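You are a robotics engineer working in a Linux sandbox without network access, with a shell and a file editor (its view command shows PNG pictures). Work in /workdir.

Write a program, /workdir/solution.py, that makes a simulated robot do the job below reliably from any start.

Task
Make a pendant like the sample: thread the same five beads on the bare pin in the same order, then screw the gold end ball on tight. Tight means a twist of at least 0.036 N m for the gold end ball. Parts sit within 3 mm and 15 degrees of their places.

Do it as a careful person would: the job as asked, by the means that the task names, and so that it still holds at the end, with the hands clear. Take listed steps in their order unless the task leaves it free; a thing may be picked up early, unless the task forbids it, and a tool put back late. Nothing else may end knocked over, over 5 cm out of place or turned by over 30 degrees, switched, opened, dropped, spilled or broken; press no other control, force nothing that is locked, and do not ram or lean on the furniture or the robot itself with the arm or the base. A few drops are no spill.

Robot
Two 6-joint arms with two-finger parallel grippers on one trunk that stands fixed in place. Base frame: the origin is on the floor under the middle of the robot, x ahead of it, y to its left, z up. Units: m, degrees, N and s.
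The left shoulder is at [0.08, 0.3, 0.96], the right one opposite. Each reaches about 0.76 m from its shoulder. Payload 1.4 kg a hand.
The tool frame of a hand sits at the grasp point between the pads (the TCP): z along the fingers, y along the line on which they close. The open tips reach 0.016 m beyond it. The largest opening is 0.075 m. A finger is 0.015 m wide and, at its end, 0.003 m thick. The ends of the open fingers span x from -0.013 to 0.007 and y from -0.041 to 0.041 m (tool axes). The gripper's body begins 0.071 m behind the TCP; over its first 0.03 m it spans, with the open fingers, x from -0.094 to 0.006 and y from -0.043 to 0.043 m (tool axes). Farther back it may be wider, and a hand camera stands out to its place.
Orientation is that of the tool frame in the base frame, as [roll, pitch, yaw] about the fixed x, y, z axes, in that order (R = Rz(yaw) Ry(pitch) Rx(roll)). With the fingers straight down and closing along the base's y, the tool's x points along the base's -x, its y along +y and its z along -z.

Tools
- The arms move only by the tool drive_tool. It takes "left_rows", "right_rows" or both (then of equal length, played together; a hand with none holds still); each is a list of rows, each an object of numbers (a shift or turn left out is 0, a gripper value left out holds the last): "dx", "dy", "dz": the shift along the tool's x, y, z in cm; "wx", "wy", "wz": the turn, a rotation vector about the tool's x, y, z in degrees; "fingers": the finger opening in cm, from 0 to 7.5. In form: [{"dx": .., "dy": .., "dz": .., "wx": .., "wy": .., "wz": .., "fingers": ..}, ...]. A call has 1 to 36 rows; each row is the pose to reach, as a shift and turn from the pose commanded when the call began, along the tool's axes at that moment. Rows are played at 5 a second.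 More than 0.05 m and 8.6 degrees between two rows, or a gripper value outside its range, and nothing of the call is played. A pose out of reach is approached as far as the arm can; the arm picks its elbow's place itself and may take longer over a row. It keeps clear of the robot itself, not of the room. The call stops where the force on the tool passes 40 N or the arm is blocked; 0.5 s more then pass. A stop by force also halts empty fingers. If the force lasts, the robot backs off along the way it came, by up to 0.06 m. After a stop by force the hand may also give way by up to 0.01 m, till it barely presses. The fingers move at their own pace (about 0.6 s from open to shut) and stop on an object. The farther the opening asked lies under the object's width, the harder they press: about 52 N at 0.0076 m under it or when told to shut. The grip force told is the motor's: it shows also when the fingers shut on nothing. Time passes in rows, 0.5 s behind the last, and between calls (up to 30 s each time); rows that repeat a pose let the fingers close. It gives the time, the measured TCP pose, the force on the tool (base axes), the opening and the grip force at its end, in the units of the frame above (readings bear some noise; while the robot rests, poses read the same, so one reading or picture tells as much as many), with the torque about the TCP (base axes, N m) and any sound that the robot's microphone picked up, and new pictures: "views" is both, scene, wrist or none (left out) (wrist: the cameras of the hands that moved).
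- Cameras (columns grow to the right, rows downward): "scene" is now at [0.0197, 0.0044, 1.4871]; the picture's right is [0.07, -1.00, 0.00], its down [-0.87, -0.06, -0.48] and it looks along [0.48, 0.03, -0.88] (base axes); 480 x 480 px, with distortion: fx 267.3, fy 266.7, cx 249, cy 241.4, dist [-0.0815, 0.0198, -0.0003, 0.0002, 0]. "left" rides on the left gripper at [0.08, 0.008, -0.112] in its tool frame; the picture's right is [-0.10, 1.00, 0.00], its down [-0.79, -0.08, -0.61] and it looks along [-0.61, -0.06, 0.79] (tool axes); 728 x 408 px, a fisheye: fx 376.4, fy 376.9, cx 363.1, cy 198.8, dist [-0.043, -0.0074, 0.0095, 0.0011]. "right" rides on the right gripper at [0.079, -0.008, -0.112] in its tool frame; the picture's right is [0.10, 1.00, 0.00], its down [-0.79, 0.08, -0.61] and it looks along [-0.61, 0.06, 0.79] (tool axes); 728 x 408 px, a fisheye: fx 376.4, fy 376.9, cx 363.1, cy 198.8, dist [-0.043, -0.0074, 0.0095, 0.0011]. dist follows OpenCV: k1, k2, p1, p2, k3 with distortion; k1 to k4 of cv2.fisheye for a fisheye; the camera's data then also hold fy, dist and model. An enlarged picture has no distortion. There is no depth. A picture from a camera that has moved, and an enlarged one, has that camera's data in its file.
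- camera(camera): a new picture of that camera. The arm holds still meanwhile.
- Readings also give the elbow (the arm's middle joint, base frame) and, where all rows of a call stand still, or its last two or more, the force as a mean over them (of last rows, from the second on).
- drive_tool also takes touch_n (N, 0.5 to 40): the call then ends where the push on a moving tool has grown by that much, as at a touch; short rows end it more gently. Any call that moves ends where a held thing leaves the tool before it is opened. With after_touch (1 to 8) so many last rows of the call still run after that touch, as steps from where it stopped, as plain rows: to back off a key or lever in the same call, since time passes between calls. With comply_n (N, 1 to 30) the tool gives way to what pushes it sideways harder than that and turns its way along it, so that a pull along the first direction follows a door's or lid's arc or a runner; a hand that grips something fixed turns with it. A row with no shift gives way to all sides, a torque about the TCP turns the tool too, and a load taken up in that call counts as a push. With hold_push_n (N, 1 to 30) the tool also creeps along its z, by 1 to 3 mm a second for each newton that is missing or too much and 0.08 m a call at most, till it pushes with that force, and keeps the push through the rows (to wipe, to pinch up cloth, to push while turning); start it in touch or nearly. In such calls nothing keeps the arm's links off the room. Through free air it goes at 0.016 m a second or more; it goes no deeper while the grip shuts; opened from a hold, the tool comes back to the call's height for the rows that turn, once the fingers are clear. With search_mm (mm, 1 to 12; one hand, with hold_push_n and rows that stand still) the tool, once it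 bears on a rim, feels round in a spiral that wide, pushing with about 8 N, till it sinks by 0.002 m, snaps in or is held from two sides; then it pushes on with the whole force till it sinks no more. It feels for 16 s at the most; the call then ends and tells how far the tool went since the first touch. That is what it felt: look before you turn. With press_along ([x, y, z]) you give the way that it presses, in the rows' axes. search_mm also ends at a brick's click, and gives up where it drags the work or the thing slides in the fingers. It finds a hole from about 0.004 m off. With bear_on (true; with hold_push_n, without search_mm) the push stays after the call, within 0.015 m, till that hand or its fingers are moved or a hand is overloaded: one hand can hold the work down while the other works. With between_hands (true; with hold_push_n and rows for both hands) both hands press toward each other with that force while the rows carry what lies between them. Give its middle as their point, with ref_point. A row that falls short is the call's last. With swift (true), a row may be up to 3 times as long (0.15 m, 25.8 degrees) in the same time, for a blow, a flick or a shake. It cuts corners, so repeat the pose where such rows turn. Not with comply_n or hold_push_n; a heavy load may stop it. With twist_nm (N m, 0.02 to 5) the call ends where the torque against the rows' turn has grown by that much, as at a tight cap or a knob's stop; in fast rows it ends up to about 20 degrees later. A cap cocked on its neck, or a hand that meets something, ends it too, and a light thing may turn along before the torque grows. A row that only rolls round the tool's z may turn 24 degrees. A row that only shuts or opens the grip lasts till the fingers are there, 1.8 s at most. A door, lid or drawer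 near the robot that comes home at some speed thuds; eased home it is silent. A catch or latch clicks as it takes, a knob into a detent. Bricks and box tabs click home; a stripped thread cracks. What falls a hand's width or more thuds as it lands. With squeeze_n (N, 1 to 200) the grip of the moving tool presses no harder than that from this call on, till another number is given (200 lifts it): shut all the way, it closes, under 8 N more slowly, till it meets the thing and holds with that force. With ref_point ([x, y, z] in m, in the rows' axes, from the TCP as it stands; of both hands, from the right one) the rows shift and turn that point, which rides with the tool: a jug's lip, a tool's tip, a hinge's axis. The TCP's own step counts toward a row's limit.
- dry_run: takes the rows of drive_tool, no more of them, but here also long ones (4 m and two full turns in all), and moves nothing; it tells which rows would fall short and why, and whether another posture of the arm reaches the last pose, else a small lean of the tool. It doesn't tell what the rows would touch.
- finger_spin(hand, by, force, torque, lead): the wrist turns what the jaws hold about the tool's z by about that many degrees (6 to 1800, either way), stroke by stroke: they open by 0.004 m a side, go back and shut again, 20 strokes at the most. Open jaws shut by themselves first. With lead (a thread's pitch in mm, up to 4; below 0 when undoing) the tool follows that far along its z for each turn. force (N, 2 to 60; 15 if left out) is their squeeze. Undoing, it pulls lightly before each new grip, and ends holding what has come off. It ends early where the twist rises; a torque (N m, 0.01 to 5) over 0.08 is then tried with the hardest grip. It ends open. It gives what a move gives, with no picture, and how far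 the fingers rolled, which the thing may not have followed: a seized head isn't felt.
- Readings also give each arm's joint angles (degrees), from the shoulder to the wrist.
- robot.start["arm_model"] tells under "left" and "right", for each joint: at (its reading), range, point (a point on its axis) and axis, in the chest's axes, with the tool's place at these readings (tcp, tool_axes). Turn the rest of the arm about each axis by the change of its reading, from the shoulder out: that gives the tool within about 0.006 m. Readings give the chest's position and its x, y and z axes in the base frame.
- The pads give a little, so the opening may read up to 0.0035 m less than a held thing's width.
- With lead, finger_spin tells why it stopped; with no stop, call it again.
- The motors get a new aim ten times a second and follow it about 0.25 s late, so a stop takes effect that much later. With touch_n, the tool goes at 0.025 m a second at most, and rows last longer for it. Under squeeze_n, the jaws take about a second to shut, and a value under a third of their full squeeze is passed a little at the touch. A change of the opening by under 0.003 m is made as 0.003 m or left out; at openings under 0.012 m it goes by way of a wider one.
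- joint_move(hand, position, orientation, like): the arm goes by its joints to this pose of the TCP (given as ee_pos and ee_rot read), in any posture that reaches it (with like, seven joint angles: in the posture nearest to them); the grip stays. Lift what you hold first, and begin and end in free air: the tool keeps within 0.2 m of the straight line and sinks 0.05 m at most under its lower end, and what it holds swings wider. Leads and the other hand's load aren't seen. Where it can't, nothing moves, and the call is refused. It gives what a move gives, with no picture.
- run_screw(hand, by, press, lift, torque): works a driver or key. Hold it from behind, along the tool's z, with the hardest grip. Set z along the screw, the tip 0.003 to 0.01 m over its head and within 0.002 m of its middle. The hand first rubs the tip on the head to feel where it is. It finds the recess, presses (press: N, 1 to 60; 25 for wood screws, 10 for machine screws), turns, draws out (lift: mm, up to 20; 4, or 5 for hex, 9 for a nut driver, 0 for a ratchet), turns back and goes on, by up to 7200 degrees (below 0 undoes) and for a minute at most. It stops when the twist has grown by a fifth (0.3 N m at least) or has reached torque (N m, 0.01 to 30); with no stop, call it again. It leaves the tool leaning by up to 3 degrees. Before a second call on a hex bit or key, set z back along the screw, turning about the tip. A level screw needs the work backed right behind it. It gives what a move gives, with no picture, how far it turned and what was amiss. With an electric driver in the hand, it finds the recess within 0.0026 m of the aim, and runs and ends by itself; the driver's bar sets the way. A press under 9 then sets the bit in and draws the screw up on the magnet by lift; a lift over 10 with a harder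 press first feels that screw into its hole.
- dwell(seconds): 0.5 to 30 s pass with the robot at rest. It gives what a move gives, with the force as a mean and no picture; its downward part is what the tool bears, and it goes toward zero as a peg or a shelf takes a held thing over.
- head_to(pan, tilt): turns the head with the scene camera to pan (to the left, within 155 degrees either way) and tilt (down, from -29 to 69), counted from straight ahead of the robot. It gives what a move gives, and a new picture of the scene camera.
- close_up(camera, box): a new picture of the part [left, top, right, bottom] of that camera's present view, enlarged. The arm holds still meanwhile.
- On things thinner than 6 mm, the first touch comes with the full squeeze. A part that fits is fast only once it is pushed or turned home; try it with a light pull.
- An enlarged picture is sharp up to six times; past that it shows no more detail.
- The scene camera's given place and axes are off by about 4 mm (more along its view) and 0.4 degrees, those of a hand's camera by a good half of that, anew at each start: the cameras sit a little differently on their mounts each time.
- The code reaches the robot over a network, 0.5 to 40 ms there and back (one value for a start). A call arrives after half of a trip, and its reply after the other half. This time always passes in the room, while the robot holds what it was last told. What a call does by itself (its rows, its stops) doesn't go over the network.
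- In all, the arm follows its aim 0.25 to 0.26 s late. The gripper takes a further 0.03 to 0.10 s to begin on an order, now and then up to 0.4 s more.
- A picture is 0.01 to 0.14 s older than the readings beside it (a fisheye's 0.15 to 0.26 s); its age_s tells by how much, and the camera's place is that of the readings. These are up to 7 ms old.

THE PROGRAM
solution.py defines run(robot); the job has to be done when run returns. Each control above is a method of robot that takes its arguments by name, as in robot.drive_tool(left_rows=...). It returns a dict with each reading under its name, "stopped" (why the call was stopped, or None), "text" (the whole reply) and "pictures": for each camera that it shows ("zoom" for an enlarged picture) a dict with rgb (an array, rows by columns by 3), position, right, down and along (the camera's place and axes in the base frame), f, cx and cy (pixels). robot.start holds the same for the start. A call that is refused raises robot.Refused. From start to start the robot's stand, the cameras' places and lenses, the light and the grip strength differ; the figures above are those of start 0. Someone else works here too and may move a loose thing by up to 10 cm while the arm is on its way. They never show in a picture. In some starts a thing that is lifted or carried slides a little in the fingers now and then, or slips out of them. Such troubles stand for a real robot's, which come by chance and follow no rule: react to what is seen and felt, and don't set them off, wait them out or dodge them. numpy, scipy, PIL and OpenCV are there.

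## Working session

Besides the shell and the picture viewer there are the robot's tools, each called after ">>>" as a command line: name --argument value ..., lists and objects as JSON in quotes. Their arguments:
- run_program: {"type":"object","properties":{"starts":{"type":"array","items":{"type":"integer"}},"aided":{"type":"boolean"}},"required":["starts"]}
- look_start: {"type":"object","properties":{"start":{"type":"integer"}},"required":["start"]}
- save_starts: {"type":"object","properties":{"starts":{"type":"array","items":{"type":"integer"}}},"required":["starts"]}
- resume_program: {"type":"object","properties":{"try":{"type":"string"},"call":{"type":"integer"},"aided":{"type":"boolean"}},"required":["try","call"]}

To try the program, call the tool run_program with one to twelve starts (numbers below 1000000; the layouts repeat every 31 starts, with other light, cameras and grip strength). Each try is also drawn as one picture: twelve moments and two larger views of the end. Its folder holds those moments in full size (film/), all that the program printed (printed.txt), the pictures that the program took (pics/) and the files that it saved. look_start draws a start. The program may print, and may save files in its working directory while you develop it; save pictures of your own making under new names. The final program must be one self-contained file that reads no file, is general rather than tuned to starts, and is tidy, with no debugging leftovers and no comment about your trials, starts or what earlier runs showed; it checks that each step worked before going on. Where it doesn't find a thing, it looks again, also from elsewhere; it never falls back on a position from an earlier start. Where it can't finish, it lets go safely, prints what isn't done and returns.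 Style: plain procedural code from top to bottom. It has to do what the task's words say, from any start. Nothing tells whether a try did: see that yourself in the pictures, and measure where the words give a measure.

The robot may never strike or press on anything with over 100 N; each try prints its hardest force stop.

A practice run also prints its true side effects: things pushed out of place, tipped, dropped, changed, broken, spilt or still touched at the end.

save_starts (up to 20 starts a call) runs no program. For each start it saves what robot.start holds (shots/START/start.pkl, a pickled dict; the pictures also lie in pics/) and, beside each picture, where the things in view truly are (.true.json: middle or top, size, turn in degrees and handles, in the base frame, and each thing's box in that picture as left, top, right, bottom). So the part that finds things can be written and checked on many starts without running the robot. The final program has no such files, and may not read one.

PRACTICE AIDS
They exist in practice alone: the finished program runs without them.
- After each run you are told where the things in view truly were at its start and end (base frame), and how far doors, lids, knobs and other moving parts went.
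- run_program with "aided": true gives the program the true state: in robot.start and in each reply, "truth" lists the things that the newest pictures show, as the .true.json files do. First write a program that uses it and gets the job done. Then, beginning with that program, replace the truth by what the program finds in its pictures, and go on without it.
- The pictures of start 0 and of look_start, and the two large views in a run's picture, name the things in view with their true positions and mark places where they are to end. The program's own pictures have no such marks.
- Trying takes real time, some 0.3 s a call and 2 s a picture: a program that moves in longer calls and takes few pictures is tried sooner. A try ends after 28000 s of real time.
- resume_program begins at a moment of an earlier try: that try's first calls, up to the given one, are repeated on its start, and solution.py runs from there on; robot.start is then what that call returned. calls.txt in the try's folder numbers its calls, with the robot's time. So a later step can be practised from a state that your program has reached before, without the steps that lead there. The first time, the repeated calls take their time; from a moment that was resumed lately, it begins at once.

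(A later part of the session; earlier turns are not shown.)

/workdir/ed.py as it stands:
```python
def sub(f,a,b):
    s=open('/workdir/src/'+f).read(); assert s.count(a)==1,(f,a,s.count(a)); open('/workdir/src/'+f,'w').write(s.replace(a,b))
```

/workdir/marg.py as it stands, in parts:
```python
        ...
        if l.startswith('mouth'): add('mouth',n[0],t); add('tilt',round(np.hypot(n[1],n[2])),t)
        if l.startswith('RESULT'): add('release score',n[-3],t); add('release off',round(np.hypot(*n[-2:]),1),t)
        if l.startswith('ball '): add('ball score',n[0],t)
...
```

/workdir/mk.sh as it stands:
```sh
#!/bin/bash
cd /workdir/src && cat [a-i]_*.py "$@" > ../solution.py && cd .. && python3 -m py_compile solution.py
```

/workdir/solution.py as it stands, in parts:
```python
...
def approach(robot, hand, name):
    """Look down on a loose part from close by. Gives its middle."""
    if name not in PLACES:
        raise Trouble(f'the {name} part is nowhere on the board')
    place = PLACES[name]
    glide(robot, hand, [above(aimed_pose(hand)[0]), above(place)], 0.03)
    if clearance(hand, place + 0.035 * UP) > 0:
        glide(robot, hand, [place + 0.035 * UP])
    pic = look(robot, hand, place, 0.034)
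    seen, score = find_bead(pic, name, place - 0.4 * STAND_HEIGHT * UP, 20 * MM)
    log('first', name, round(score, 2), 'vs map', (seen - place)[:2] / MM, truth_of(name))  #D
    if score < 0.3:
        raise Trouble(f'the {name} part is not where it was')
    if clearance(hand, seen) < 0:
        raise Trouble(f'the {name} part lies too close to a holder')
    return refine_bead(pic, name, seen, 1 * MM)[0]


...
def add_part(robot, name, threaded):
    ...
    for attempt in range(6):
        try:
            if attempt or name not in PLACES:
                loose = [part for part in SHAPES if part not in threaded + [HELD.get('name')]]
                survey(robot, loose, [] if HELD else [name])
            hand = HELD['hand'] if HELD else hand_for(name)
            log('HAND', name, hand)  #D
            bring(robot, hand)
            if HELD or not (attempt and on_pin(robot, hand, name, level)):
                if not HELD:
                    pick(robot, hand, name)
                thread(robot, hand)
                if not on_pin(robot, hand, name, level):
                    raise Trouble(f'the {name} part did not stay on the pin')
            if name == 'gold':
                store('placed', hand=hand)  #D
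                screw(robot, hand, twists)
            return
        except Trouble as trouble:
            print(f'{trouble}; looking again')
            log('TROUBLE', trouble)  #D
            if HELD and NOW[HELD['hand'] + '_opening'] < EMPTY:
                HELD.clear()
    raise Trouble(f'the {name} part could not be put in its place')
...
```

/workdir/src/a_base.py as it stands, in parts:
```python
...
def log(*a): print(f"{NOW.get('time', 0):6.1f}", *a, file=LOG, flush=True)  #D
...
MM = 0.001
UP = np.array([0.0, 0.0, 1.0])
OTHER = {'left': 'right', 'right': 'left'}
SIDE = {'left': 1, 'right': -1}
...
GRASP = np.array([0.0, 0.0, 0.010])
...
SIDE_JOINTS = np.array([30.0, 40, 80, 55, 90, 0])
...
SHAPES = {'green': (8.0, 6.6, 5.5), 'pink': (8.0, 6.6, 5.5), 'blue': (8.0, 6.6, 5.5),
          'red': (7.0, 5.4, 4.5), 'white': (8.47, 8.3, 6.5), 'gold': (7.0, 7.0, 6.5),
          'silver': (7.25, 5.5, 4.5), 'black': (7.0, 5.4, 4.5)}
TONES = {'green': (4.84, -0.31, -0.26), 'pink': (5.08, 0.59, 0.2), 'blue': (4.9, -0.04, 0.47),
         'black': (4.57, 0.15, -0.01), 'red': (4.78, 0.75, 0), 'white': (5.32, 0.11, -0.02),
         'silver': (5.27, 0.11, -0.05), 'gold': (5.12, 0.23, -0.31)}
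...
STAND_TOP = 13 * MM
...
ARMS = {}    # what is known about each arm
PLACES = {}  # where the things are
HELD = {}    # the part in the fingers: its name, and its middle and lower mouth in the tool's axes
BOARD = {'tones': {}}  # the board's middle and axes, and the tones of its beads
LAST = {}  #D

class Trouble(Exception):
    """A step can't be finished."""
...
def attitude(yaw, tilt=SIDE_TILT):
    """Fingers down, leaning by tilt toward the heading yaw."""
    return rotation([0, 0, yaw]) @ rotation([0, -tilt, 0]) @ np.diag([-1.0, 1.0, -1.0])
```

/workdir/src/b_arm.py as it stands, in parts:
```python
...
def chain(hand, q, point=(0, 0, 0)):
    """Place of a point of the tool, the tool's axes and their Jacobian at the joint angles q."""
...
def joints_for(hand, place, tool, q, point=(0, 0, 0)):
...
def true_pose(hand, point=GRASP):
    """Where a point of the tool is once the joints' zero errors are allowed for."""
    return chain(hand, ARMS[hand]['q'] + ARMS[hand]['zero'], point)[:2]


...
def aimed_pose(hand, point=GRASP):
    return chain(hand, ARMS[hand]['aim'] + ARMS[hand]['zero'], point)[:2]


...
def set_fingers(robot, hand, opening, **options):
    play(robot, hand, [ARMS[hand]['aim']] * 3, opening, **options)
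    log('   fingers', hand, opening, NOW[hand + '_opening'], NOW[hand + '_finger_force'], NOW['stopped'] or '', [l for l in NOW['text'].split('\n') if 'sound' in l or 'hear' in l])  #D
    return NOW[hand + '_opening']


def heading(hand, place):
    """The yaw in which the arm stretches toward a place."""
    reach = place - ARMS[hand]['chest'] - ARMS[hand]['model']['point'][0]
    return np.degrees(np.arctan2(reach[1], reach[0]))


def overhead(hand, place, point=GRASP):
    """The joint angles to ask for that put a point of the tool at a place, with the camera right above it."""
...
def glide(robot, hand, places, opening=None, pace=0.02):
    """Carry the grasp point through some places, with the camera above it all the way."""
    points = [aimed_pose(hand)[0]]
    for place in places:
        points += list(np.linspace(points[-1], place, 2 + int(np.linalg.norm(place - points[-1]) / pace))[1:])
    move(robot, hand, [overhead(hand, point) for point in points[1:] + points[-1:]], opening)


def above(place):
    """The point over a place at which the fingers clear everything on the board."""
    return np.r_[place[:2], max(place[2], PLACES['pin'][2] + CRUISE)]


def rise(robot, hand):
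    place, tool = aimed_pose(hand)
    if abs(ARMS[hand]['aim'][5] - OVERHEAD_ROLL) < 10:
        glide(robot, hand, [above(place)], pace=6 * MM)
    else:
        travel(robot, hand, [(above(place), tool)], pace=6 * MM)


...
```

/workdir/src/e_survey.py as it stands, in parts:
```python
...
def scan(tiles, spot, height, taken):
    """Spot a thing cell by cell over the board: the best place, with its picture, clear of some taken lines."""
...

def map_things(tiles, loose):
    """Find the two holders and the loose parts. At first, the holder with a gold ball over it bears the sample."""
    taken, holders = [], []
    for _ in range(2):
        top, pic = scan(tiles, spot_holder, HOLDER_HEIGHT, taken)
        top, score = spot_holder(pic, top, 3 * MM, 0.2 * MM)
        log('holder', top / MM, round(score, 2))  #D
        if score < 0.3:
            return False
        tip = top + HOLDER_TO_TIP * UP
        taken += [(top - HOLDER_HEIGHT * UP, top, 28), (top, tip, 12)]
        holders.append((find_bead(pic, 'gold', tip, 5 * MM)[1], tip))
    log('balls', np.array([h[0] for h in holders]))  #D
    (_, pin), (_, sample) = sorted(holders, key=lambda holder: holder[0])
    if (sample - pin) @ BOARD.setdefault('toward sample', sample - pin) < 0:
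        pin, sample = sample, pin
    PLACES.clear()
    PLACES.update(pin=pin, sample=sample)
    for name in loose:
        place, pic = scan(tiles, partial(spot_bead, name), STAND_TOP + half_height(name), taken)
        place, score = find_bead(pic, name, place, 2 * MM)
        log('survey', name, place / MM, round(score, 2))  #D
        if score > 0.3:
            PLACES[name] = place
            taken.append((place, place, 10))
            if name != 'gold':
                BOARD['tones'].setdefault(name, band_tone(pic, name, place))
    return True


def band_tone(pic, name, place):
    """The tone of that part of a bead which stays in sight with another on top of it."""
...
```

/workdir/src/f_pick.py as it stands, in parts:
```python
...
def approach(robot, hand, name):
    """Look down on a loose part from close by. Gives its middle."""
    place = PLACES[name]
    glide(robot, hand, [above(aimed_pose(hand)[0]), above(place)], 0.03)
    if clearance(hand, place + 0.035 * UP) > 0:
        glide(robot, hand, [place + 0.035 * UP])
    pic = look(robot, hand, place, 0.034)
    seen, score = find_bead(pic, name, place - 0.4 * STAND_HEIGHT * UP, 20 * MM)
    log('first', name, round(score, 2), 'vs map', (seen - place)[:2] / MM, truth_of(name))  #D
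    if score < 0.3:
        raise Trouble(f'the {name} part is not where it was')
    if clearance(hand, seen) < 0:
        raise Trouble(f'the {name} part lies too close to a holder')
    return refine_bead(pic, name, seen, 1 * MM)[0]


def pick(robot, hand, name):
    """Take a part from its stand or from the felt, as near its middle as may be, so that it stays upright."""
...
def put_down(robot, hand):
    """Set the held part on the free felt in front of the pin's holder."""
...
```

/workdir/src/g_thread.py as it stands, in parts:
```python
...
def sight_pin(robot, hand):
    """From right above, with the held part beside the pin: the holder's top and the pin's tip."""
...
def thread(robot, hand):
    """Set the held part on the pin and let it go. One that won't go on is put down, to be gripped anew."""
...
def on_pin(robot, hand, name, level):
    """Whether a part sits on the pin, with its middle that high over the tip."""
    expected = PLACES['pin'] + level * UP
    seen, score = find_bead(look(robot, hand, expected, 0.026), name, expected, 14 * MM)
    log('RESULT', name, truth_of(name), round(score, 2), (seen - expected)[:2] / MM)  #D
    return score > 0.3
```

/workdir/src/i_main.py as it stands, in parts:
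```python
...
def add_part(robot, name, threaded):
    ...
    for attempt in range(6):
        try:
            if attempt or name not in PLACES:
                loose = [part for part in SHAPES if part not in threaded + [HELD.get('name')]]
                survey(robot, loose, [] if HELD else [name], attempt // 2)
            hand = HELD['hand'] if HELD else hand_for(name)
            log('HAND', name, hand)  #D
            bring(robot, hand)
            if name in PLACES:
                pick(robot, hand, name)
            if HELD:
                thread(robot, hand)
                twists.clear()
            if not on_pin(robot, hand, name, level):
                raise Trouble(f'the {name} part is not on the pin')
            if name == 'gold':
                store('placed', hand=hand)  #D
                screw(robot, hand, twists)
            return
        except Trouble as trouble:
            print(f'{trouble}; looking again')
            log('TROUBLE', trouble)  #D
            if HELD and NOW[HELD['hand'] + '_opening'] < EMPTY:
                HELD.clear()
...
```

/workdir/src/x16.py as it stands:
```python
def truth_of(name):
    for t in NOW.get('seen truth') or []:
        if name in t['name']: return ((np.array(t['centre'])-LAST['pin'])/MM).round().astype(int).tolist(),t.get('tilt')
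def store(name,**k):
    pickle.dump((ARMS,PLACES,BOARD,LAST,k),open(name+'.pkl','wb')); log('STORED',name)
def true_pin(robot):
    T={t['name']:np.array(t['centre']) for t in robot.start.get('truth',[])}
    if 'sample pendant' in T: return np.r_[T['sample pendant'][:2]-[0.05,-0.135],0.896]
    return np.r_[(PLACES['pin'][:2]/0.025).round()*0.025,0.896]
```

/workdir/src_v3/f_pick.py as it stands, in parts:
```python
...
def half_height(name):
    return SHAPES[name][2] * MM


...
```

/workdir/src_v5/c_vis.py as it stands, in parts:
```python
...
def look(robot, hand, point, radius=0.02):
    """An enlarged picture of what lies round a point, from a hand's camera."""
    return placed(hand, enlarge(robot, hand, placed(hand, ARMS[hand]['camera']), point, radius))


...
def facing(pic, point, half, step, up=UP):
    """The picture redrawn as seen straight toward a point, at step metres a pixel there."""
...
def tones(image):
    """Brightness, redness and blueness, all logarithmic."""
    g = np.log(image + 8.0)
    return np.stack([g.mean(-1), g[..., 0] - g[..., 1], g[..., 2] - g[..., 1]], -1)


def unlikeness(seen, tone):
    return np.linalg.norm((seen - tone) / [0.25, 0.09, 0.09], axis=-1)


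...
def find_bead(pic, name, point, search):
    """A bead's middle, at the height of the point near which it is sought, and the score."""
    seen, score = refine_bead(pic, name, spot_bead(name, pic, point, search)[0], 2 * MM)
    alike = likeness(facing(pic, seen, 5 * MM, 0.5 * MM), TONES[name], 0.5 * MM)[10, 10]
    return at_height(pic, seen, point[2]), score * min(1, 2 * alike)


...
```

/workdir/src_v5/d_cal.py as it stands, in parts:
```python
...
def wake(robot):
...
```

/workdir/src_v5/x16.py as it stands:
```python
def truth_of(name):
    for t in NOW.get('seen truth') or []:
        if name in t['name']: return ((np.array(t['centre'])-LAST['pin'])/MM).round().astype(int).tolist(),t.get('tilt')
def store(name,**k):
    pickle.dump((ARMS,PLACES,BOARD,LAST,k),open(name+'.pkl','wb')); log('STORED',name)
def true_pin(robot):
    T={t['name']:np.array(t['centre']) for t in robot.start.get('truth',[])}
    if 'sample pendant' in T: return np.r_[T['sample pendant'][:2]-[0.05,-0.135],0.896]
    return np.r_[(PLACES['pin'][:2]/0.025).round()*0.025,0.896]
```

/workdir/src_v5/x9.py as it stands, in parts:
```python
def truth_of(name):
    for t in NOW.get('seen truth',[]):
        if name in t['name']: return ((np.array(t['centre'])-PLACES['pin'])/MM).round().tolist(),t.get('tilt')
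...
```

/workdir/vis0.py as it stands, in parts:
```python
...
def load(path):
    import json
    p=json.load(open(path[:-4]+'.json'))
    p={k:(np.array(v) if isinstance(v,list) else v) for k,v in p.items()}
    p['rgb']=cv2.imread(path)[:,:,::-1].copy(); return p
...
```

```bash
cd /workdir; cat > /tmp/e.py <<'EOF'
import sys; sys.path.insert(0,'/workdir')
from ed import sub
sub('g_thread.py','''    """Whether a part sits on the pin, with its middle that high over the tip."""
    expected = PLACES['pin'] + level * UP
    seen, score = find_bead(look(robot, hand, expected, 0.026), name, expected, 14 * MM)
    log('RESULT', name, truth_of(name), round(score, 2), (seen - expected)[:2] / MM)  #D
    return score > 0.3
''','''    """Whether the topmost thing on the pin has a part's outline and tone, with its middle that high over the tip."""
    expected = PLACES['pin'] + level * UP
    pic = look(robot, hand, expected, 0.026)
    seen, score = find_bead(pic, name, expected, 14 * MM)
    image = facing(pic, seen, 0.85 * SHAPES[name][0] * MM, 0.25 * MM)
    radii = np.hypot(*(np.indices(image.shape[:2]) / (len(image) // 2) - 1))
    tone = np.median(tones(image)[(radii > 0.6) & (radii < 1)], 0)
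    excess = unlikeness(tone, TONES[name]) - unlikeness(tone, list(TONES.values())).min()
    log('RESULT', name, truth_of(name), 'tone', round(excess, 2), round(score, 2), (seen - expected)[:2] / MM)  #D
    return score > 0.33 and excess < 1.6
''')
sub('i_main.py','''            if name in PLACES:
                pick(robot, hand, name)
            if HELD:
                thread(robot, hand)
                twists.clear()
            if not on_pin(robot, hand, name, level):
                raise Trouble(f'the {name} part is not on the pin')
''','''            if HELD or not (attempt and on_pin(robot, hand, name, level)):
                if not HELD:
                    pick(robot, hand, name)
                thread(robot, hand)
                twists.clear()
                if not on_pin(robot, hand, name, level):
                    raise Trouble(f'the {name} part did not stay on the pin')
''')
sub('f_pick.py','''    place = PLACES[name]
    glide(robot, hand, [above(aimed''','''    if name not in PLACES:
        raise Trouble(f'the {name} part is nowhere on the board')
    place = PLACES[name]
    glide(robot, hand, [above(aimed''')
sub('f_pick.py','''    if score < 0.3:
        raise Trouble(f'the {name} part is not where it was')
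    if clearance''','''    if score < 0.3:
        claim(None, place)
        raise Trouble(f'the {name} part is not where it was')
    if clearance''')
sub('a_base.py','''LAST = {}  #D''','''CLAIMS = []  # places on the board, each with the only part that may be there: a bare stand looks like some parts
LAST = {}  #D''')
sub('e_survey.py','''def map_things(''','''def claim(name, place):
    CLAIMS.append((name, (place - PLACES['pin']) @ BOARD['axes']))


def map_things(''')
sub('e_survey.py','''        place, pic = scan(tiles, partial(spot_bead, name), STAND_TOP + half_height(name), taken)
''','''        others = [pin + BOARD['axes'] @ offset for owner, offset in CLAIMS if owner != name]
        barred = taken + [(other, other, 8) for other in others]
        place, pic = scan(tiles, partial(spot_bead, name), STAND_TOP + half_height(name), barred)
''')
sub('e_survey.py','''            taken.append((place, place, 10))
            if name != 'gold':
                BOARD['tones'].setdefault(name, band_tone(pic, name, place))
''','''            if name not in dict(CLAIMS):
                claim(name, place)
                if name != 'gold':
                    BOARD['tones'][name] = band_tone(pic, name, place)
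''')
EOF
python3 /tmp/e.py; sed -n 24,72p src/e_survey.py
```

```text
    BOARD['middle'] = pic['position'] + (corners.mean(0) - pic['position']) * scales[0]
    BOARD['axes'] = rotation([0, 0, np.degrees(np.arctan2(long[1], long[0])) % 180])
    return True


def scan(tiles, spot, height, taken):
    """Spot a thing cell by cell over the board: the best place, with its picture, clear of some taken lines."""
    finds = []
    for along in np.linspace(-5, 5, 6) / 6 * FELT[0] * MM:
        for across in np.linspace(-2, 2, 3) / 3 * FELT[1] * MM:
            pic = tiles[int(along > 0)]
            place, score = spot(pic, BOARD['middle'] + BOARD['axes'] @ [along, across, height], 32 * MM)
            clear = [np.linalg.norm(flattened(pic, place, np.linspace(foot, top, 12)), axis=1).min() > radius
                     for foot, top, radius in taken]
            if all(clear) and (np.abs((place - BOARD['middle']) @ BOARD['axes'][:, :2]) / MM < FELT).all():
                finds.append((score, place, pic))
    return max(finds, key=lambda find: find[0])[1:]


def claim(name, place):
    CLAIMS.append((name, (place - PLACES['pin']) @ BOARD['axes']))


def map_things(tiles, loose):
    """Find the two holders and the loose parts. At first, the holder with a gold ball over it bears the sample."""
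    taken, holders = [], []
    for _ in range(2):
        top, pic = scan(tiles, spot_holder, HOLDER_HEIGHT, taken)
        top, score = spot_holder(pic, top, 3 * MM, 0.2 * MM)
        log('holder', top / MM, round(score, 2))  #D
        if score < 0.3:
            return False
        tip = top + HOLDER_TO_TIP * UP
        taken += [(top - HOLDER_HEIGHT * UP, top, 28), (top, tip, 12)]
        holders.append((find_bead(pic, 'gold', tip, 5 * MM)[1], tip))
    log('balls', np.array([h[0] for h in holders]))  #D
    (_, pin), (_, sample) = sorted(holders, key=lambda holder: holder[0])
    if (sample - pin) @ BOARD.setdefault('toward sample', sample - pin) < 0:
        pin, sample = sample, pin
    PLACES.clear()
    PLACES.update(pin=pin, sample=sample)
    for name in loose:
        others = [pin + BOARD['axes'] @ offset for owner, offset in CLAIMS if owner != name]
        barred = taken + [(other, other, 8) for other in others]
        place, pic = scan(tiles, partial(spot_bead, name), STAND_TOP + half_height(name), barred)
        place, score = find_bead(pic, name, place, 2 * MM)
        log('survey', name, place / MM, round(score, 2))  #D
        if score > 0.3:
            PLACES[name] = place
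```

```bash
cd /workdir; cat > /tmp/e.py <<'EOF'
import sys; sys.path.insert(0,'/workdir')
from ed import sub
sub('f_pick.py','''        claim(None, place)
''','''        BARE.append(place)
''')
sub('a_base.py','''CLAIMS = []  # places on the board, each with the only part that may be there: a bare stand looks like some parts
''','''STANDS = {}  # each part's stand, from the pin in the board's axes; from afar a bare stand looks like some parts
BARE = []    # places at which a close look showed no part
''')
sub('e_survey.py','''def claim(name, place):
    CLAIMS.append((name, (place - PLACES['pin']) @ BOARD['axes']))


''','')
sub('e_survey.py','''        others = [pin + BOARD['axes'] @ offset for owner, offset in CLAIMS if owner != name]
''','''        others = BARE + [pin + BOARD['axes'] @ STANDS[other] for other in STANDS if other != name]
''')
sub('e_survey.py','''            if name not in dict(CLAIMS):
                claim(name, place)
                if name != 'gold':
                    BOARD['tones'][name] = band_tone(pic, name, place)
''','''            STANDS.setdefault(name, (place - pin) @ BOARD['axes'])
            if name != 'gold':
                BOARD['tones'].setdefault(name, band_tone(pic, name, place))
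''')
EOF
python3 /tmp/e.py; sed -i "s/add('release score',n\[-3\],t);/add('release score',n[-3],t); add('release tone',n[-4],t);/" marg.py
cat > t_park.py <<'EOF'
exec(open('/workdir/off.py').read())
class R: pass
r=R(); r.start=pickle.load(open('/workdir/shots/0/start.pkl','rb')); wake(r)
for y in (0.36,0.41):
  for hand in OTHER:
    q0=overhead(hand, ARMS[hand]['chest'] + [0.33, y * SIDE[hand], 0.01]); print(y,hand,q0,chain(hand,q0,GRASP)[0])
    p,t=true_pose(hand); qs=joints_for(hand,p+0.09*UP,t,ARMS[hand]['q'],GRASP)
    P=np.array([chain(hand,qs+(q0-qs)*s,GRASP)[0] for s in np.linspace(0,1,21)]); print('   from start min',P.min(0),'max',P.max(0))
    lo=[]
    for xy in ((425,0),(475,50),(425,50),(425,-150),(475,-100),(425,-50),(375,-50),(525,0),(475,0)):
        PLACES['pin']=pin=np.r_[xy,896]*MM
        q1=overhead(hand,above(pin)); q2=joints_for(hand,pin+0.032*UP,attitude(heading(hand,pin)),SIDE_JOINTS,GRASP)
        lo.append([np.array([chain(hand,q0+(q-q0)*s,GRASP)[0][2] for s in np.linspace(0,1,21)]).min()/MM-896 for q in (q1,q2)])
    print('   lowest over tip',np.array(lo).T.round())
EOF
python3 t_park.py; ./mk.sh x16.py
```

```text
0.36 left [   9.85  -15.94  126.48   59.17  112.91 -115.  ] [0.33 0.36 0.97]
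   from start min [0.33 0.3  0.96] max [0.4  0.36 0.98]
   lowest over tip [[32. 32. 32. 31. 31. 32. 32. 32. 32.]
 [32. 32. 32. 32. 32. 32. 32. 32. 32.]]
0.36 right [   9.84  -15.93  126.49   59.15  112.92 -115.  ] [ 0.33 -0.36  0.97]
   from start min [ 0.33 -0.36  0.96] max [ 0.4  -0.3   0.98]
   lowest over tip [[32. 32. 32. 32. 32. 32. 32. 32. 32.]
 [32. 32. 32. 32. 32. 32. 32. 32. 32.]]
0.41 left [  -0.99  -12.21  123.71   58.22  112.91 -115.  ] [0.33 0.41 0.97]
   from start min [0.33 0.3  0.96] max [0.4  0.41 0.97]
   lowest over tip [[32. 32. 32. 31. 31. 32. 32. 32. 32.]
 [32. 32. 32. 32. 32. 32. 32. 32. 32.]]
0.41 right [  -1.    -12.21  123.72   58.19  112.92 -115.  ] [ 0.33 -0.41  0.97]
   from start min [ 0.33 -0.41  0.96] max [ 0.4  -0.3   0.97]
   lowest over tip [[32. 32. 32. 32. 32. 32. 32. 32. 32.]
 [32. 32. 32. 32. 32. 32. 32. 32. 32.]]
```

```bash
cd /workdir; cat > src/x19.py <<'EOF'
_thread=thread; _stroke=stroke; DONE=set(); COUNT=[0]
def thread(robot,hand):
    name=HELD['name']
    if name not in DONE:
        DONE.add(name); k=(len(DONE)+LAST.setdefault('k',int(abs(robot.start['left_ee_pos'][0])*1e4)%4))%4
        if name=='gold' and k==1: k=0
        log('INJECT',name,['put_down','drop','held','after'][k])
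        if k==0:
            sight_pin(robot,hand); put_down(robot,hand); raise Trouble('injected put_down')
        if k==1:
            o=(aimed_pose(hand)[0]-PLACES['pin'])*[1,1,0]; o=o*(1-0.03/np.linalg.norm(o))+[0.015*(o[0]<0),0,0]
            rise(robot,hand); glide(robot,hand,[above(PLACES['pin']+o)])
            set_fingers(robot,hand,0.03); set_fingers(robot,hand,0.0)
        if k==2:
            sight_pin(robot,hand); raise Trouble('injected while held')
        if k==3:
            _thread(robot,hand); raise Trouble('injected after release')
    _thread(robot,hand)
def stroke(*a):
    COUNT[0]+=1; out=_stroke(*a)
    if COUNT[0]==9: raise Trouble('injected in screwing')
    return out
EOF
./mk.sh x16.py x19.py
```

```text
(no output)
```

>>> run_program --starts '[0,3,7,1]' --aided true

```text
start 0: the program ran to its end; ended at 549 s after 304 calls; force stops 0; side effects: none; picture: runs/041_start0/film.png
truly, at the start (base frame, m): green glass bead middle [0.455, 0.11, 0.824], turned -90.0 degrees; fluted silver bead middle [0.375, -0.11, 0.823], turned -90.0 degrees; white pearl bead middle [0.38, 0.155, 0.825], turned -90.0 degrees; pink glass bead middle [0.455, 0.155, 0.824], turned -90.0 degrees; black glass bead middle [0.38, 0.065, 0.823], turned -90.0 degrees; gold end ball middle [0.375, -0.155, 0.826], turned -90.0 degrees; sample pendant middle [0.475, -0.135, 0.861], turned -90.0 degrees; blue glass bead middle [0.38, 0.11, 0.824], turned -90.0 degrees; packing drawer middle [0.503, 0.25, 0.699], slid to 0.0 (shut 0.0, open 0.28); red glass bead middle [0.375, -0.065, 0.823], turned -90.0 degrees; terminal enter key middle [0.601, -0.174, 0.827], slid to -0.0 (shut 0.0, open 0.002); terminal zero key middle [0.601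, -0.15, 0.827], slid to -0.0 (shut 0.0, open 0.002); terminal nine key middle [0.622, -0.174, 0.827], slid to -0.0 (shut 0.0, open 0.002); terminal clear key middle [0.601, -0.126, 0.827], slid to -0.0 (shut 0.0, open 0.002); terminal eight key middle [0.622, -0.15, 0.827], slid to -0.0 (shut 0.0, open 0.002); terminal six key middle [0.643, -0.174, 0.827], slid to -0.0 (shut 0.0, open 0.002)
truly, at the end (base frame, m): green glass bead middle [0.424, 0.0, 0.841], turned -99.0 degrees; fluted silver bead middle [0.424, 0.0, 0.851], turned -90.0 degrees; white pearl bead middle [0.424, 0.0, 0.862], turned -114.0 degrees; pink glass bead middle [0.448, 0.128, 0.814], turned -93.0 degrees; black glass bead middle [0.379, 0.065, 0.823], turned -90.0 degrees; gold end ball middle [0.375, -0.155, 0.826], turned -90.0 degrees; sample pendant middle [0.475, -0.135, 0.861], turned -90.0 degrees; blue glass bead middle [0.379, 0.11, 0.824], turned -90.0 degrees; packing drawer middle [0.503, 0.25, 0.699], slid to 0.0 (shut 0.0, open 0.28); red glass bead middle [0.374, -0.065, 0.823], turned -90.0 degrees; terminal enter key middle [0.601, -0.174, 0.827], slid to -0.0 (shut 0.0, open 0.002); terminal zero key middle [0.601, -0.15, 0.827], slid to -0.0 (shut 0.0, open 0.002); terminal nine key middle [0.622, -0.174, 0.827], slid to -0.0 (shut 0.0, open 0.002); terminal eight key middle [0.622, -0.15, 0.827], slid to -0.0 (shut 0.0, open 0.002); terminal six key middle [0.643, -0.174, 0.827], slid to -0.0 (shut 0.0, open 0.002); terminal clear key middle [0.601, -0.126, 0.827], slid to -0.0 (shut 0.0, open 0.002)
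truly, parts that move: packing drawer slides from 0 (shut) to 280 (open) mm: 0 at the start, 0 to 0 on the way, 0 at the end; terminal enter key slides from 0 (shut) to 2 (open) mm: -0 at the start, -0 to -0 on the way, -0 at the end; terminal zero key slides from 0 (shut) to 2 (open) mm: -0 at the start, -0 to -0 on the way, -0 at the end; terminal nine key slides from 0 (shut) to 2 (open) mm: -0 at the start, -0 to -0 on the way, -0 at the end; terminal clear key slides from 0 (shut) to 2 (open) mm: -0 at the start, -0 to -0 on the way, -0 at the end; terminal eight key slides from 0 (shut) to 2 (open) mm: -0 at the start, -0 to -0 on the way, -0 at the end; terminal six key slides from 0 (shut) to 2 (open) mm: -0 at the start, -0 to -0 on the way, -0 at the end; terminal seven key slides from 0 (shut) to 2 (open) mm: -0 at the start, -0 to -0 on the way, -0 at the end
injected while held; looking again
injected after release; looking again
injected put_down; looking again
the pink part is not in the fingers; looking again
something keeps the fingers from the pink part; looking again
something keeps the fingers from the pink part; looking again
something keeps the fingers from the pink part; looking again
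something keeps the fingers from the pink part; looking again
something keeps the fingers from the pink part; looking again
Not done: the pink part could not be put in its place.
Still to be put in place: pink, black, gold end ball.

start 3: the program ran to its end; ended at 993 s after 632 calls; force stops 0; side effects: none; picture: runs/041_start3/film.png
truly, at the start (base frame, m): green glass bead middle [0.455, -0.04, 0.824], turned -90.0 degrees; fluted silver bead middle [0.375, -0.26, 0.823], turned -90.0 degrees; white pearl bead middle [0.38, 0.005, 0.825], turned -90.0 degrees; pink glass bead middle [0.455, 0.005, 0.824], turned -90.0 degrees; black glass bead middle [0.38, -0.085, 0.823], turned -90.0 degrees; gold end ball middle [0.375, -0.305, 0.826], turned -90.0 degrees; sample pendant middle [0.475, -0.285, 0.861], turned -90.0 degrees; red glass bead middle [0.375, -0.215, 0.823], turned -90.0 degrees; bare pendant pin middle [0.425, -0.15, 0.857], turned -90.0 degrees; bead board middle [0.425, -0.15, 0.816], turned -90.0 degrees; terminal zero key middle [0.601, -0.3, 0.827], slid to -0.0 (shut 0.0, open 0.002); terminal enter key middle [0.601, -0.324, 0.827], slid to -0.0 (shut 0.0, open 0.002); terminal clear key middle [0.601, -0.276, 0.827], slid to -0.0 (shut 0.0, open 0.002); terminal eight key middle [0.622, -0.3, 0.827], slid to -0.0 (shut 0.0, open 0.002); terminal nine key middle [0.622, -0.324, 0.827], slid to -0.0 (shut 0.0, open 0.002); terminal seven key middle [0.622, -0.276, 0.827], slid to -0.0 (shut 0.0, open 0.002)
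truly, at the end (base frame, m): green glass bead middle [0.425, -0.149, 0.841], turned -98.0 degrees; fluted silver bead middle [0.425, -0.15, 0.851], turned -61.0 degrees; white pearl bead middle [0.425, -0.15, 0.862], turned -110.0 degrees; pink glass bead middle [0.425, -0.149, 0.874], turned -112.0 degrees; black glass bead middle [0.426, -0.15, 0.884], turned -172.0 degrees; gold end ball middle [0.425, -0.15, 0.895], turned -160.0 degrees; sample pendant middle [0.475, -0.285, 0.861], turned -90.0 degrees; red glass bead middle [0.375, -0.215, 0.823], turned -90.0 degrees; bare pendant pin middle [0.425, -0.15, 0.857], turned -92.0 degrees; terminal enter key middle [0.601, -0.324, 0.827], slid to -0.0 (shut 0.0, open 0.002); bead board middle [0.425, -0.15, 0.816], turned -90.0 degrees; terminal zero key middle [0.601, -0.3, 0.827], slid to -0.0 (shut 0.0, open 0.002); terminal clear key middle [0.601, -0.276, 0.827], slid to -0.0 (shut 0.0, open 0.002); terminal nine key middle [0.622, -0.324, 0.827], slid to -0.0 (shut 0.0, open 0.002); terminal eight key middle [0.622, -0.3, 0.827], slid to -0.0 (shut 0.0, open 0.002); terminal seven key middle [0.622, -0.276, 0.827], slid to -0.0 (shut 0.0, open 0.002)
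truly, parts that move: terminal zero key slides from 0 (shut) to 2 (open) mm: -0 at the start, -0 to -0 on the way, -0 at the end; terminal enter key slides from 0 (shut) to 2 (open) mm: -0 at the start, -0 to -0 on the way, -0 at the end; terminal clear key slides from 0 (shut) to 2 (open) mm: -0 at the start, -0 to -0 on the way, -0 at the end; terminal eight key slides from 0 (shut) to 2 (open) mm: -0 at the start, -0 to -0 on the way, -0 at the end; terminal nine key slides from 0 (shut) to 2 (open) mm: -0 at the start, -0 to -0 on the way, -0 at the end; terminal seven key slides from 0 (shut) to 2 (open) mm: -0 at the start, -0 to -0 on the way, -0 at the end; packing drawer slides from 0 (shut) to 280 (open) mm: 0 at the start, 0 to 0 on the way, 0 at the end; pink ring box lid turns from 0 (shut) to 100 (open) degrees: -0 at the start, -0 to -0 on the way, -0 at the end
the green part is not in the fingers; looking again
injected while held; looking again
injected after release; looking again
injected put_down; looking again
the black part is not in the fingers; looking again
injected while held; looking again
injected in screwing; looking again
Done: green, silver, white, pink, black and the gold ball, screwed tight.

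start 7: the program ran to its end; ended at 645 s after 346 calls; force stops 0; side effects: none; picture: runs/041_start7/film.png
truly, at the start (base frame, m): green glass bead middle [0.555, 0.11, 0.824], turned -90.0 degrees; fluted silver bead middle [0.475, -0.11, 0.823], turned -90.0 degrees; white pearl bead middle [0.48, 0.155, 0.825], turned -90.0 degrees; pink glass bead middle [0.555, 0.155, 0.824], turned -90.0 degrees; black glass bead middle [0.48, 0.065, 0.823], turned -90.0 degrees; gold end ball middle [0.475, -0.155, 0.826], turned -90.0 degrees; blue glass bead middle [0.48, 0.11, 0.824], turned -90.0 degrees; sample pendant middle [0.575, -0.135, 0.861], turned -90.0 degrees; red glass bead middle [0.475, -0.065, 0.823], turned -90.0 degrees; packing drawer middle [0.603, 0.25, 0.699], slid to 0.0 (shut 0.0, open 0.28); bare pendant pin middle [0.525, 0.0, 0.857], turned -90.0 degrees; bead board middle [0.525, 0.0, 0.816], turned -90.0 degrees; terminal enter key middle [0.701, -0.174, 0.827], slid to -0.0 (shut 0.0, open 0.002); terminal zero key middle [0.701, -0.15, 0.827], slid to -0.0 (shut 0.0, open 0.002); terminal clear key middle [0.701, -0.126, 0.827], slid to -0.0 (shut 0.0, open 0.002); terminal eight key middle [0.722, -0.15, 0.827], slid to -0.0 (shut 0.0, open 0.002)
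truly, at the end (base frame, m): green glass bead middle [0.526, 0.0, 0.841], turned -101.0 degrees; fluted silver bead middle [0.526, 0.0, 0.851], turned -95.0 degrees; white pearl bead middle [0.526, 0.0, 0.862], turned -115.0 degrees; pink glass bead middle [0.548, 0.127, 0.814], turned -93.0 degrees; black glass bead middle [0.48, 0.065, 0.823], turned -90.0 degrees; gold end ball middle [0.475, -0.155, 0.826], turned -90.0 degrees; blue glass bead middle [0.48, 0.11, 0.824], turned -90.0 degrees; sample pendant middle [0.575, -0.135, 0.861], turned -90.0 degrees; red glass bead middle [0.475, -0.065, 0.823], turned -90.0 degrees; packing drawer middle [0.603, 0.25, 0.699], slid to 0.0 (shut 0.0, open 0.28)
truly, parts that move: packing drawer slides from 0 (shut) to 280 (open) mm: 0 at the start, 0 to 0 on the way, 0 at the end; terminal enter key slides from 0 (shut) to 2 (open) mm: -0 at the start, -0 to -0 on the way, -0 at the end; terminal zero key slides from 0 (shut) to 2 (open) mm: -0 at the start, -0 to -0 on the way, -0 at the end; terminal clear key slides from 0 (shut) to 2 (open) mm: -0 at the start, -0 to -0 on the way, -0 at the end; terminal eight key slides from 0 (shut) to 2 (open) mm: -0 at the start, -0 to -0 on the way, -0 at the end; terminal six key slides from 0 (shut) to 2 (open) mm: -0 at the start, -0 to -0 on the way, -0 at the end; terminal seven key slides from 0 (shut) to 2 (open) mm: -0 at the start, -0 to -0 on the way, -0 at the end; pink ring box lid turns from 0 (shut) to 100 (open) degrees: -0 at the start, -0 to -0 on the way, -0 at the end
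injected while held; looking again
injected after release; looking again
injected put_down; looking again
the pink part is not in the fingers; looking again
something keeps the fingers from the pink part; looking again
something keeps the fingers from the pink part; looking again
something keeps the fingers from the pink part; looking again
something keeps the fingers from the pink part; looking again
something keeps the fingers from the pink part; looking again
Not done: the pink part could not be put in its place.
Still to be put in place: pink, black, gold end ball.

start 1: the program ran to its end; ended at 620 s after 411 calls; force stops 0; side effects: none; picture: runs/041_start1/film.png
truly, at the start (base frame, m): green glass bead middle [0.505, 0.16, 0.824], turned -90.0 degrees; fluted silver bead middle [0.425, -0.06, 0.823], turned -90.0 degrees; white pearl bead middle [0.43, 0.205, 0.825], turned -90.0 degrees; pink glass bead middle [0.505, 0.205, 0.824], turned -90.0 degrees; black glass bead middle [0.43, 0.115, 0.823], turned -90.0 degrees; gold end ball middle [0.425, -0.105, 0.826], turned -90.0 degrees; blue glass bead middle [0.43, 0.16, 0.824], turned -90.0 degrees; packing drawer middle [0.553, 0.3, 0.699], slid to 0.0 (shut 0.0, open 0.28); sample pendant middle [0.525, -0.085, 0.861], turned -90.0 degrees; bare pendant pin middle [0.475, 0.05, 0.857], turned -90.0 degrees; bead board middle [0.475, 0.05, 0.816], turned -90.0 degrees; red glass bead middle [0.425, -0.015, 0.823], turned -90.0 degrees; terminal enter key middle [0.651, -0.124, 0.827], slid to -0.0 (shut 0.0, open 0.002); terminal zero key middle [0.651, -0.1, 0.827], slid to -0.0 (shut 0.0, open 0.002); terminal nine key middle [0.672, -0.124, 0.827], slid to -0.0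 (shut 0.0, open 0.002); terminal clear key middle [0.651, -0.076, 0.827], slid to -0.0 (shut 0.0, open 0.002)
truly, at the end (base frame, m): green glass bead middle [0.476, 0.049, 0.841], turned -104.0 degrees; fluted silver bead middle [0.475, 0.05, 0.851], turned 124.0 degrees; white pearl bead middle [0.475, 0.049, 0.862], turned -100.0 degrees; pink glass bead middle [0.475, 0.049, 0.874], turned -109.0 degrees; black glass bead middle [0.475, 0.049, 0.884], turned -89.0 degrees; gold end ball middle [0.425, -0.105, 0.826], turned -90.0 degrees; bare pendant pin middle [0.475, 0.049, 0.857], turned -90.0 degrees; red glass bead middle [0.426, -0.019, 0.825], turned -106.0 degrees; bead board middle [0.475, 0.05, 0.816], turned -90.0 degrees; sample pendant middle [0.525, -0.085, 0.861], turned -90.0 degrees; blue glass bead middle [0.43, 0.16, 0.824], turned -90.0 degrees; terminal clear key middle [0.651, -0.076, 0.827], slid to -0.0 (shut 0.0, open 0.002); terminal zero key middle [0.651, -0.1, 0.827], slid to -0.0 (shut 0.0, open 0.002); terminal seven key middle [0.672, -0.076, 0.827], slid to -0.0 (shut 0.0, open 0.002); pink gift card middle [0.68, 0.015, 0.8], turned -2.0 degrees; terminal enter key middle [0.651, -0.124, 0.827], slid to -0.0 (shut 0.0, open 0.002)
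truly, parts that move: packing drawer slides from 0 (shut) to 280 (open) mm: 0 at the start, 0 to 0 on the way, 0 at the end; terminal enter key slides from 0 (shut) to 2 (open) mm: -0 at the start, -0 to -0 on the way, -0 at the end; terminal zero key slides from 0 (shut) to 2 (open) mm: -0 at the start, -0 to -0 on the way, -0 at the end; terminal nine key slides from 0 (shut) to 2 (open) mm: -0 at the start, -0 to -0 on the way, -0 at the end; terminal clear key slides from 0 (shut) to 2 (open) mm: -0 at the start, -0 to -0 on the way, -0 at the end; terminal eight key slides from 0 (shut) to 2 (open) mm: -0 at the start, -0 to -0 on the way, -0 at the end; terminal six key slides from 0 (shut) to 2 (open) mm: -0 at the start, -0 to -0 on the way, -0 at the end; terminal seven key slides from 0 (shut) to 2 (open) mm: -0 at the start, -0 to -0 on the way, -0 at the end
injected put_down; looking again
the silver part is not in the fingers; looking again
injected while held; looking again
injected after release; looking again
injected put_down; looking again
the right hand could not be taken away: row 1 steps farther than a row can; nothing moved
Not done: row 1 steps farther than a row can; nothing moved.
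Still to be put in place: gold end ball.
```

```bash
cd /workdir; tail -12 runs/041_start1/dbg.txt | cut -c1-200; tail -5 runs/041_start1/calls.txt; grep -E "INJECT|TROUBLE|RESULT|first|gripped|HAND|FAILED|stopped|zeros" runs/041_start1/dbg.txt | cut -c1-170; grep -E "pick pink|first pink" runs/041_start0/dbg.txt | tail -22 | cut -c1-150
```

```text
 612.9     sight gold 0.45 [ 8.52 -3.47]
 612.9 zeros right [ 0.26  0.55  5.02 -2.59  2.05  2.22] [0.7 0.3 0.3]
 616.5     sight blue 0.01 [ 4.49 15.39]
 616.5     sight red 0.56 [ 1.93 -9.74]
 616.5     sight gold 0.44 [ 2.15 -8.22]
 616.5 zeros right [-3.87 -3.38  2.68 -1.75 -5.67  1.75] [0.2 1.4 4.3 0.9 1.1]
 616.5     sight blue 0.01 [10.59 -3.43]
 616.5     sight red 0.55 [-0.26 -0.38]
 616.5     sight gold 0.43 [-0.49 -1.53]
 616.5 zeros right [-3.84 -3.33  2.54 -1.69 -5.6   1.8 ] [0.2 1.4 4.4 0.8 1.1]
 618.6    fingers left 0.03 0.0308 0.1  []
 619.9    fingers right 0.03 0.0304 0.0  []
405 612.9 s camera
406 616.5 s drive_tool
407 616.5 s camera
408 618.6 s drive_tool
409 619.9 s drive_tool
  32.1 zeros left [ 0.08  0.22  1.75 -1.28  1.76  2.75] [ 1.   0.4  0.7  1.1  0.7 59.1  0.5]
  32.1 zeros left [-0.78 -0.48  1.73 -1.28  0.42  2.43] [0.7 0.1 0.5 0.2 0.5 0.9]
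  35.5 zeros left [-1.45 -0.87  2.03 -1.52 -0.57  2.05] [0.5 0.5 0.2 0.4 0.2 1.5 2.2]
  35.5 HAND green left
  40.0 first green 0.81 vs map [-4.46 -0.11] ([30, 110, -72], 0)
  62.7   gripped [-0.99  0.66  8.61] ([30, 110, -72], 0)
  64.7 INJECT green put_down
  79.8 TROUBLE injected put_down
  89.9 HAND green left
 103.9 RESULT green ([-58, 2, -82], 0) tone 4.56 0.02 [-0.78 -1.85]
 107.4 first green 0.83 vs map [ 5.23 -1.05] ([-58, 2, -82], 0)
 117.1   gripped [-2.62 -0.2  12.02] ([-58, 2, -82], 0)
 150.7 RESULT green ([0, 0, -55], 0) tone 0.0 0.66 [ 0.34 -1.02]
 150.7 HAND silver left
 154.9 first silver 0.74 vs map [ 2.55 -3.13] ([-50, -110, -73], 0)
 165.3   gripped [0.4  0.9  8.38] ([-50, -110, -73], 0)
 167.3 INJECT silver drop
 178.7 TROUBLE the silver part is not in the fingers
 186.1 HAND silver left
 198.9 RESULT silver ([-33, -69, -83], 180) tone 0.27 0.16 [-9.7   8.58]
 202.7 first silver 0.82 vs map [ 7.88 -2.53] ([-33, -69, -83], 180)
 212.8   gripped [-1.52  5.97 13.13] ([-33, -69, -83], 180)
 237.6 FAILED attempt
 259.6 FAILED attempt
 281.7 RESULT silver ([0, 0, -45], 180) tone 0.0 0.62 [ 1.25 -1.03]
 281.7 HAND white left
 286.4 first white 0.85 vs map [-5.84 -0.52] ([-45, 155, -71], 0)
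 309.7   gripped [-0.97 -1.16  9.97] ([-45, 155, -71], 0)
 311.6 INJECT white held
 318.1 TROUBLE injected while held
 325.8 HAND white left
 359.6 RESULT white ([0, -1, -34], 0) tone 0.0 0.67 [ 1.16 -1.8 ]
 359.6 HAND pink left
 364.0 first pink 0.82 vs map [-5.39 -0.78] ([30, 155, -72], 0)
 378.7   gripped [-0.8  -0.73 12.04] ([30, 155, -72], 0)
 380.7 INJECT pink after
 397.0 FAILED attempt
 411.4 FAILED attempt
 440.0 TROUBLE injected after release
 471.8 HAND pink left
 485.1 RESULT pink ([0, -1, -22], 0) tone 0.0 0.78 [-0.05 -2.34]
 485.1 HAND black left
 489.0 first black 0.79 vs map [-2.96  0.55] ([-45, 65, -73], 0)
 511.9   gripped [ 0.59 -0.42  9.68] ([-45, 65, -73], 0)
 513.9 INJECT black put_down
 528.7 TROUBLE injected put_down
 539.0 HAND black left
 549.5 RESULT black ([-58, -1, -83], 0) tone 5.47 0.37 [ 1.1  -2.94]
 552.8 first black 0.82 vs map [ 5.15 -0.79] ([-58, -1, -83], 0)
 568.0   gripped [-1.72 -0.19 13.04] ([-58, -1, -83], 0)
 596.4 RESULT black ([0, -1, -12], 0) tone 0.0 0.7 [ 1.31 -1.43]
 596.4 HAND gold right
 609.5 zeros right [ 1.93 -6.79 -1.71  2.5   2.94 -1.84] [ 0.3 30.4]
 609.5 zeros right [-0.4  -0.02  0.38  0.59  0.21 -0.03] [0.]
 612.9 zeros right [ 1.97  6.92  2.23  0.76  4.62 -3.53] [ 0.7 39.6  0.5]
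 612.9 zeros right [ 0.26  0.55  5.02 -2.59  2.05  2.22] [0.7 0.3 0.3]
 616.5 zeros right [-3.87 -3.38  2.68 -1.75 -5.67  1.75] [0.2 1.4 4.3 0.9 1.1]
 616.5 zeros right [-3.84 -3.33  2.54 -1.69 -5.6   1.8 ] [0.2 1.4 4.4 0.8 1.1]
 329.6 first pink 0.81 vs map [-1.08 -0.9 ] ([30, 155, -72], 0)
 333.9 pick pink miss [-0.66 -0.49 -8.  ] 0.02 score 0.67 size -2.5
 336.6 pick pink miss [-0.7  -1.35 -0.6 ] 0.73 score 0.74 size -2.5
 339.2 pick pink miss [ 0.47  1.25 -0.09] -0.78 score 0.76 size -2.5
 341.9 pick pink miss [ 0.77 -1.12  1.42] 1.36 score 0.78 size -2.4
 344.5 pick pink miss [ 0.27 -0.81  0.42] 0.82 score 0.78 size -2.5
 347.2 pick pink miss [ 0.45 -0.19  0.57] 0.41 score 0.78 size -2.6
 386.7 first pink 0.83 vs map [6.13 1.61] ([24, 128, -82], 0)
 391.2 pick pink miss [ -3.93  -1.36 -10.28] -0.94 score 0.79 size -12.8
 393.8 pick pink miss [-6.64  1.26 -8.1 ] -4.68 score 0.77 size -12.7
 422.3 first pink 0.78 vs map [6.97 1.94] ([24, 128, -82], 0)
 426.8 pick pink miss [ -3.55  -0.75 -10.08] -1.23 score 0.8 size -13.4
 429.4 pick pink miss [-5.28 -0.77 -8.96] -2.23 score 0.8 size -14.1
 458.0 first pink 0.74 vs map [6.51 1.45] ([24, 128, -82], 0)
 462.6 pick pink miss [ -3.42  -0.35 -10.2 ] -1.55 score 0.79 size -14.4
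 465.3 pick pink miss [-6.75 -0.11 -8.68] -3.53 score 0.8 size -15.0
 494.6 first pink 0.83 vs map [6.11 1.35] ([24, 128, -82], 0)
 499.1 pick pink miss [-3.79  0.17 -9.83] -2.19 score 0.8 size -11.0
 527.5 first pink 0.83 vs map [5.53 1.4 ] ([24, 128, -82], 0)
 532.1 pick pink miss [ -4.34   1.07 -10.3 ] -3.23 score 0.78 size -11.1
 534.8 pick pink miss [-7.29  1.54 -6.79] -5.25 score 0.81 size -10.9
```

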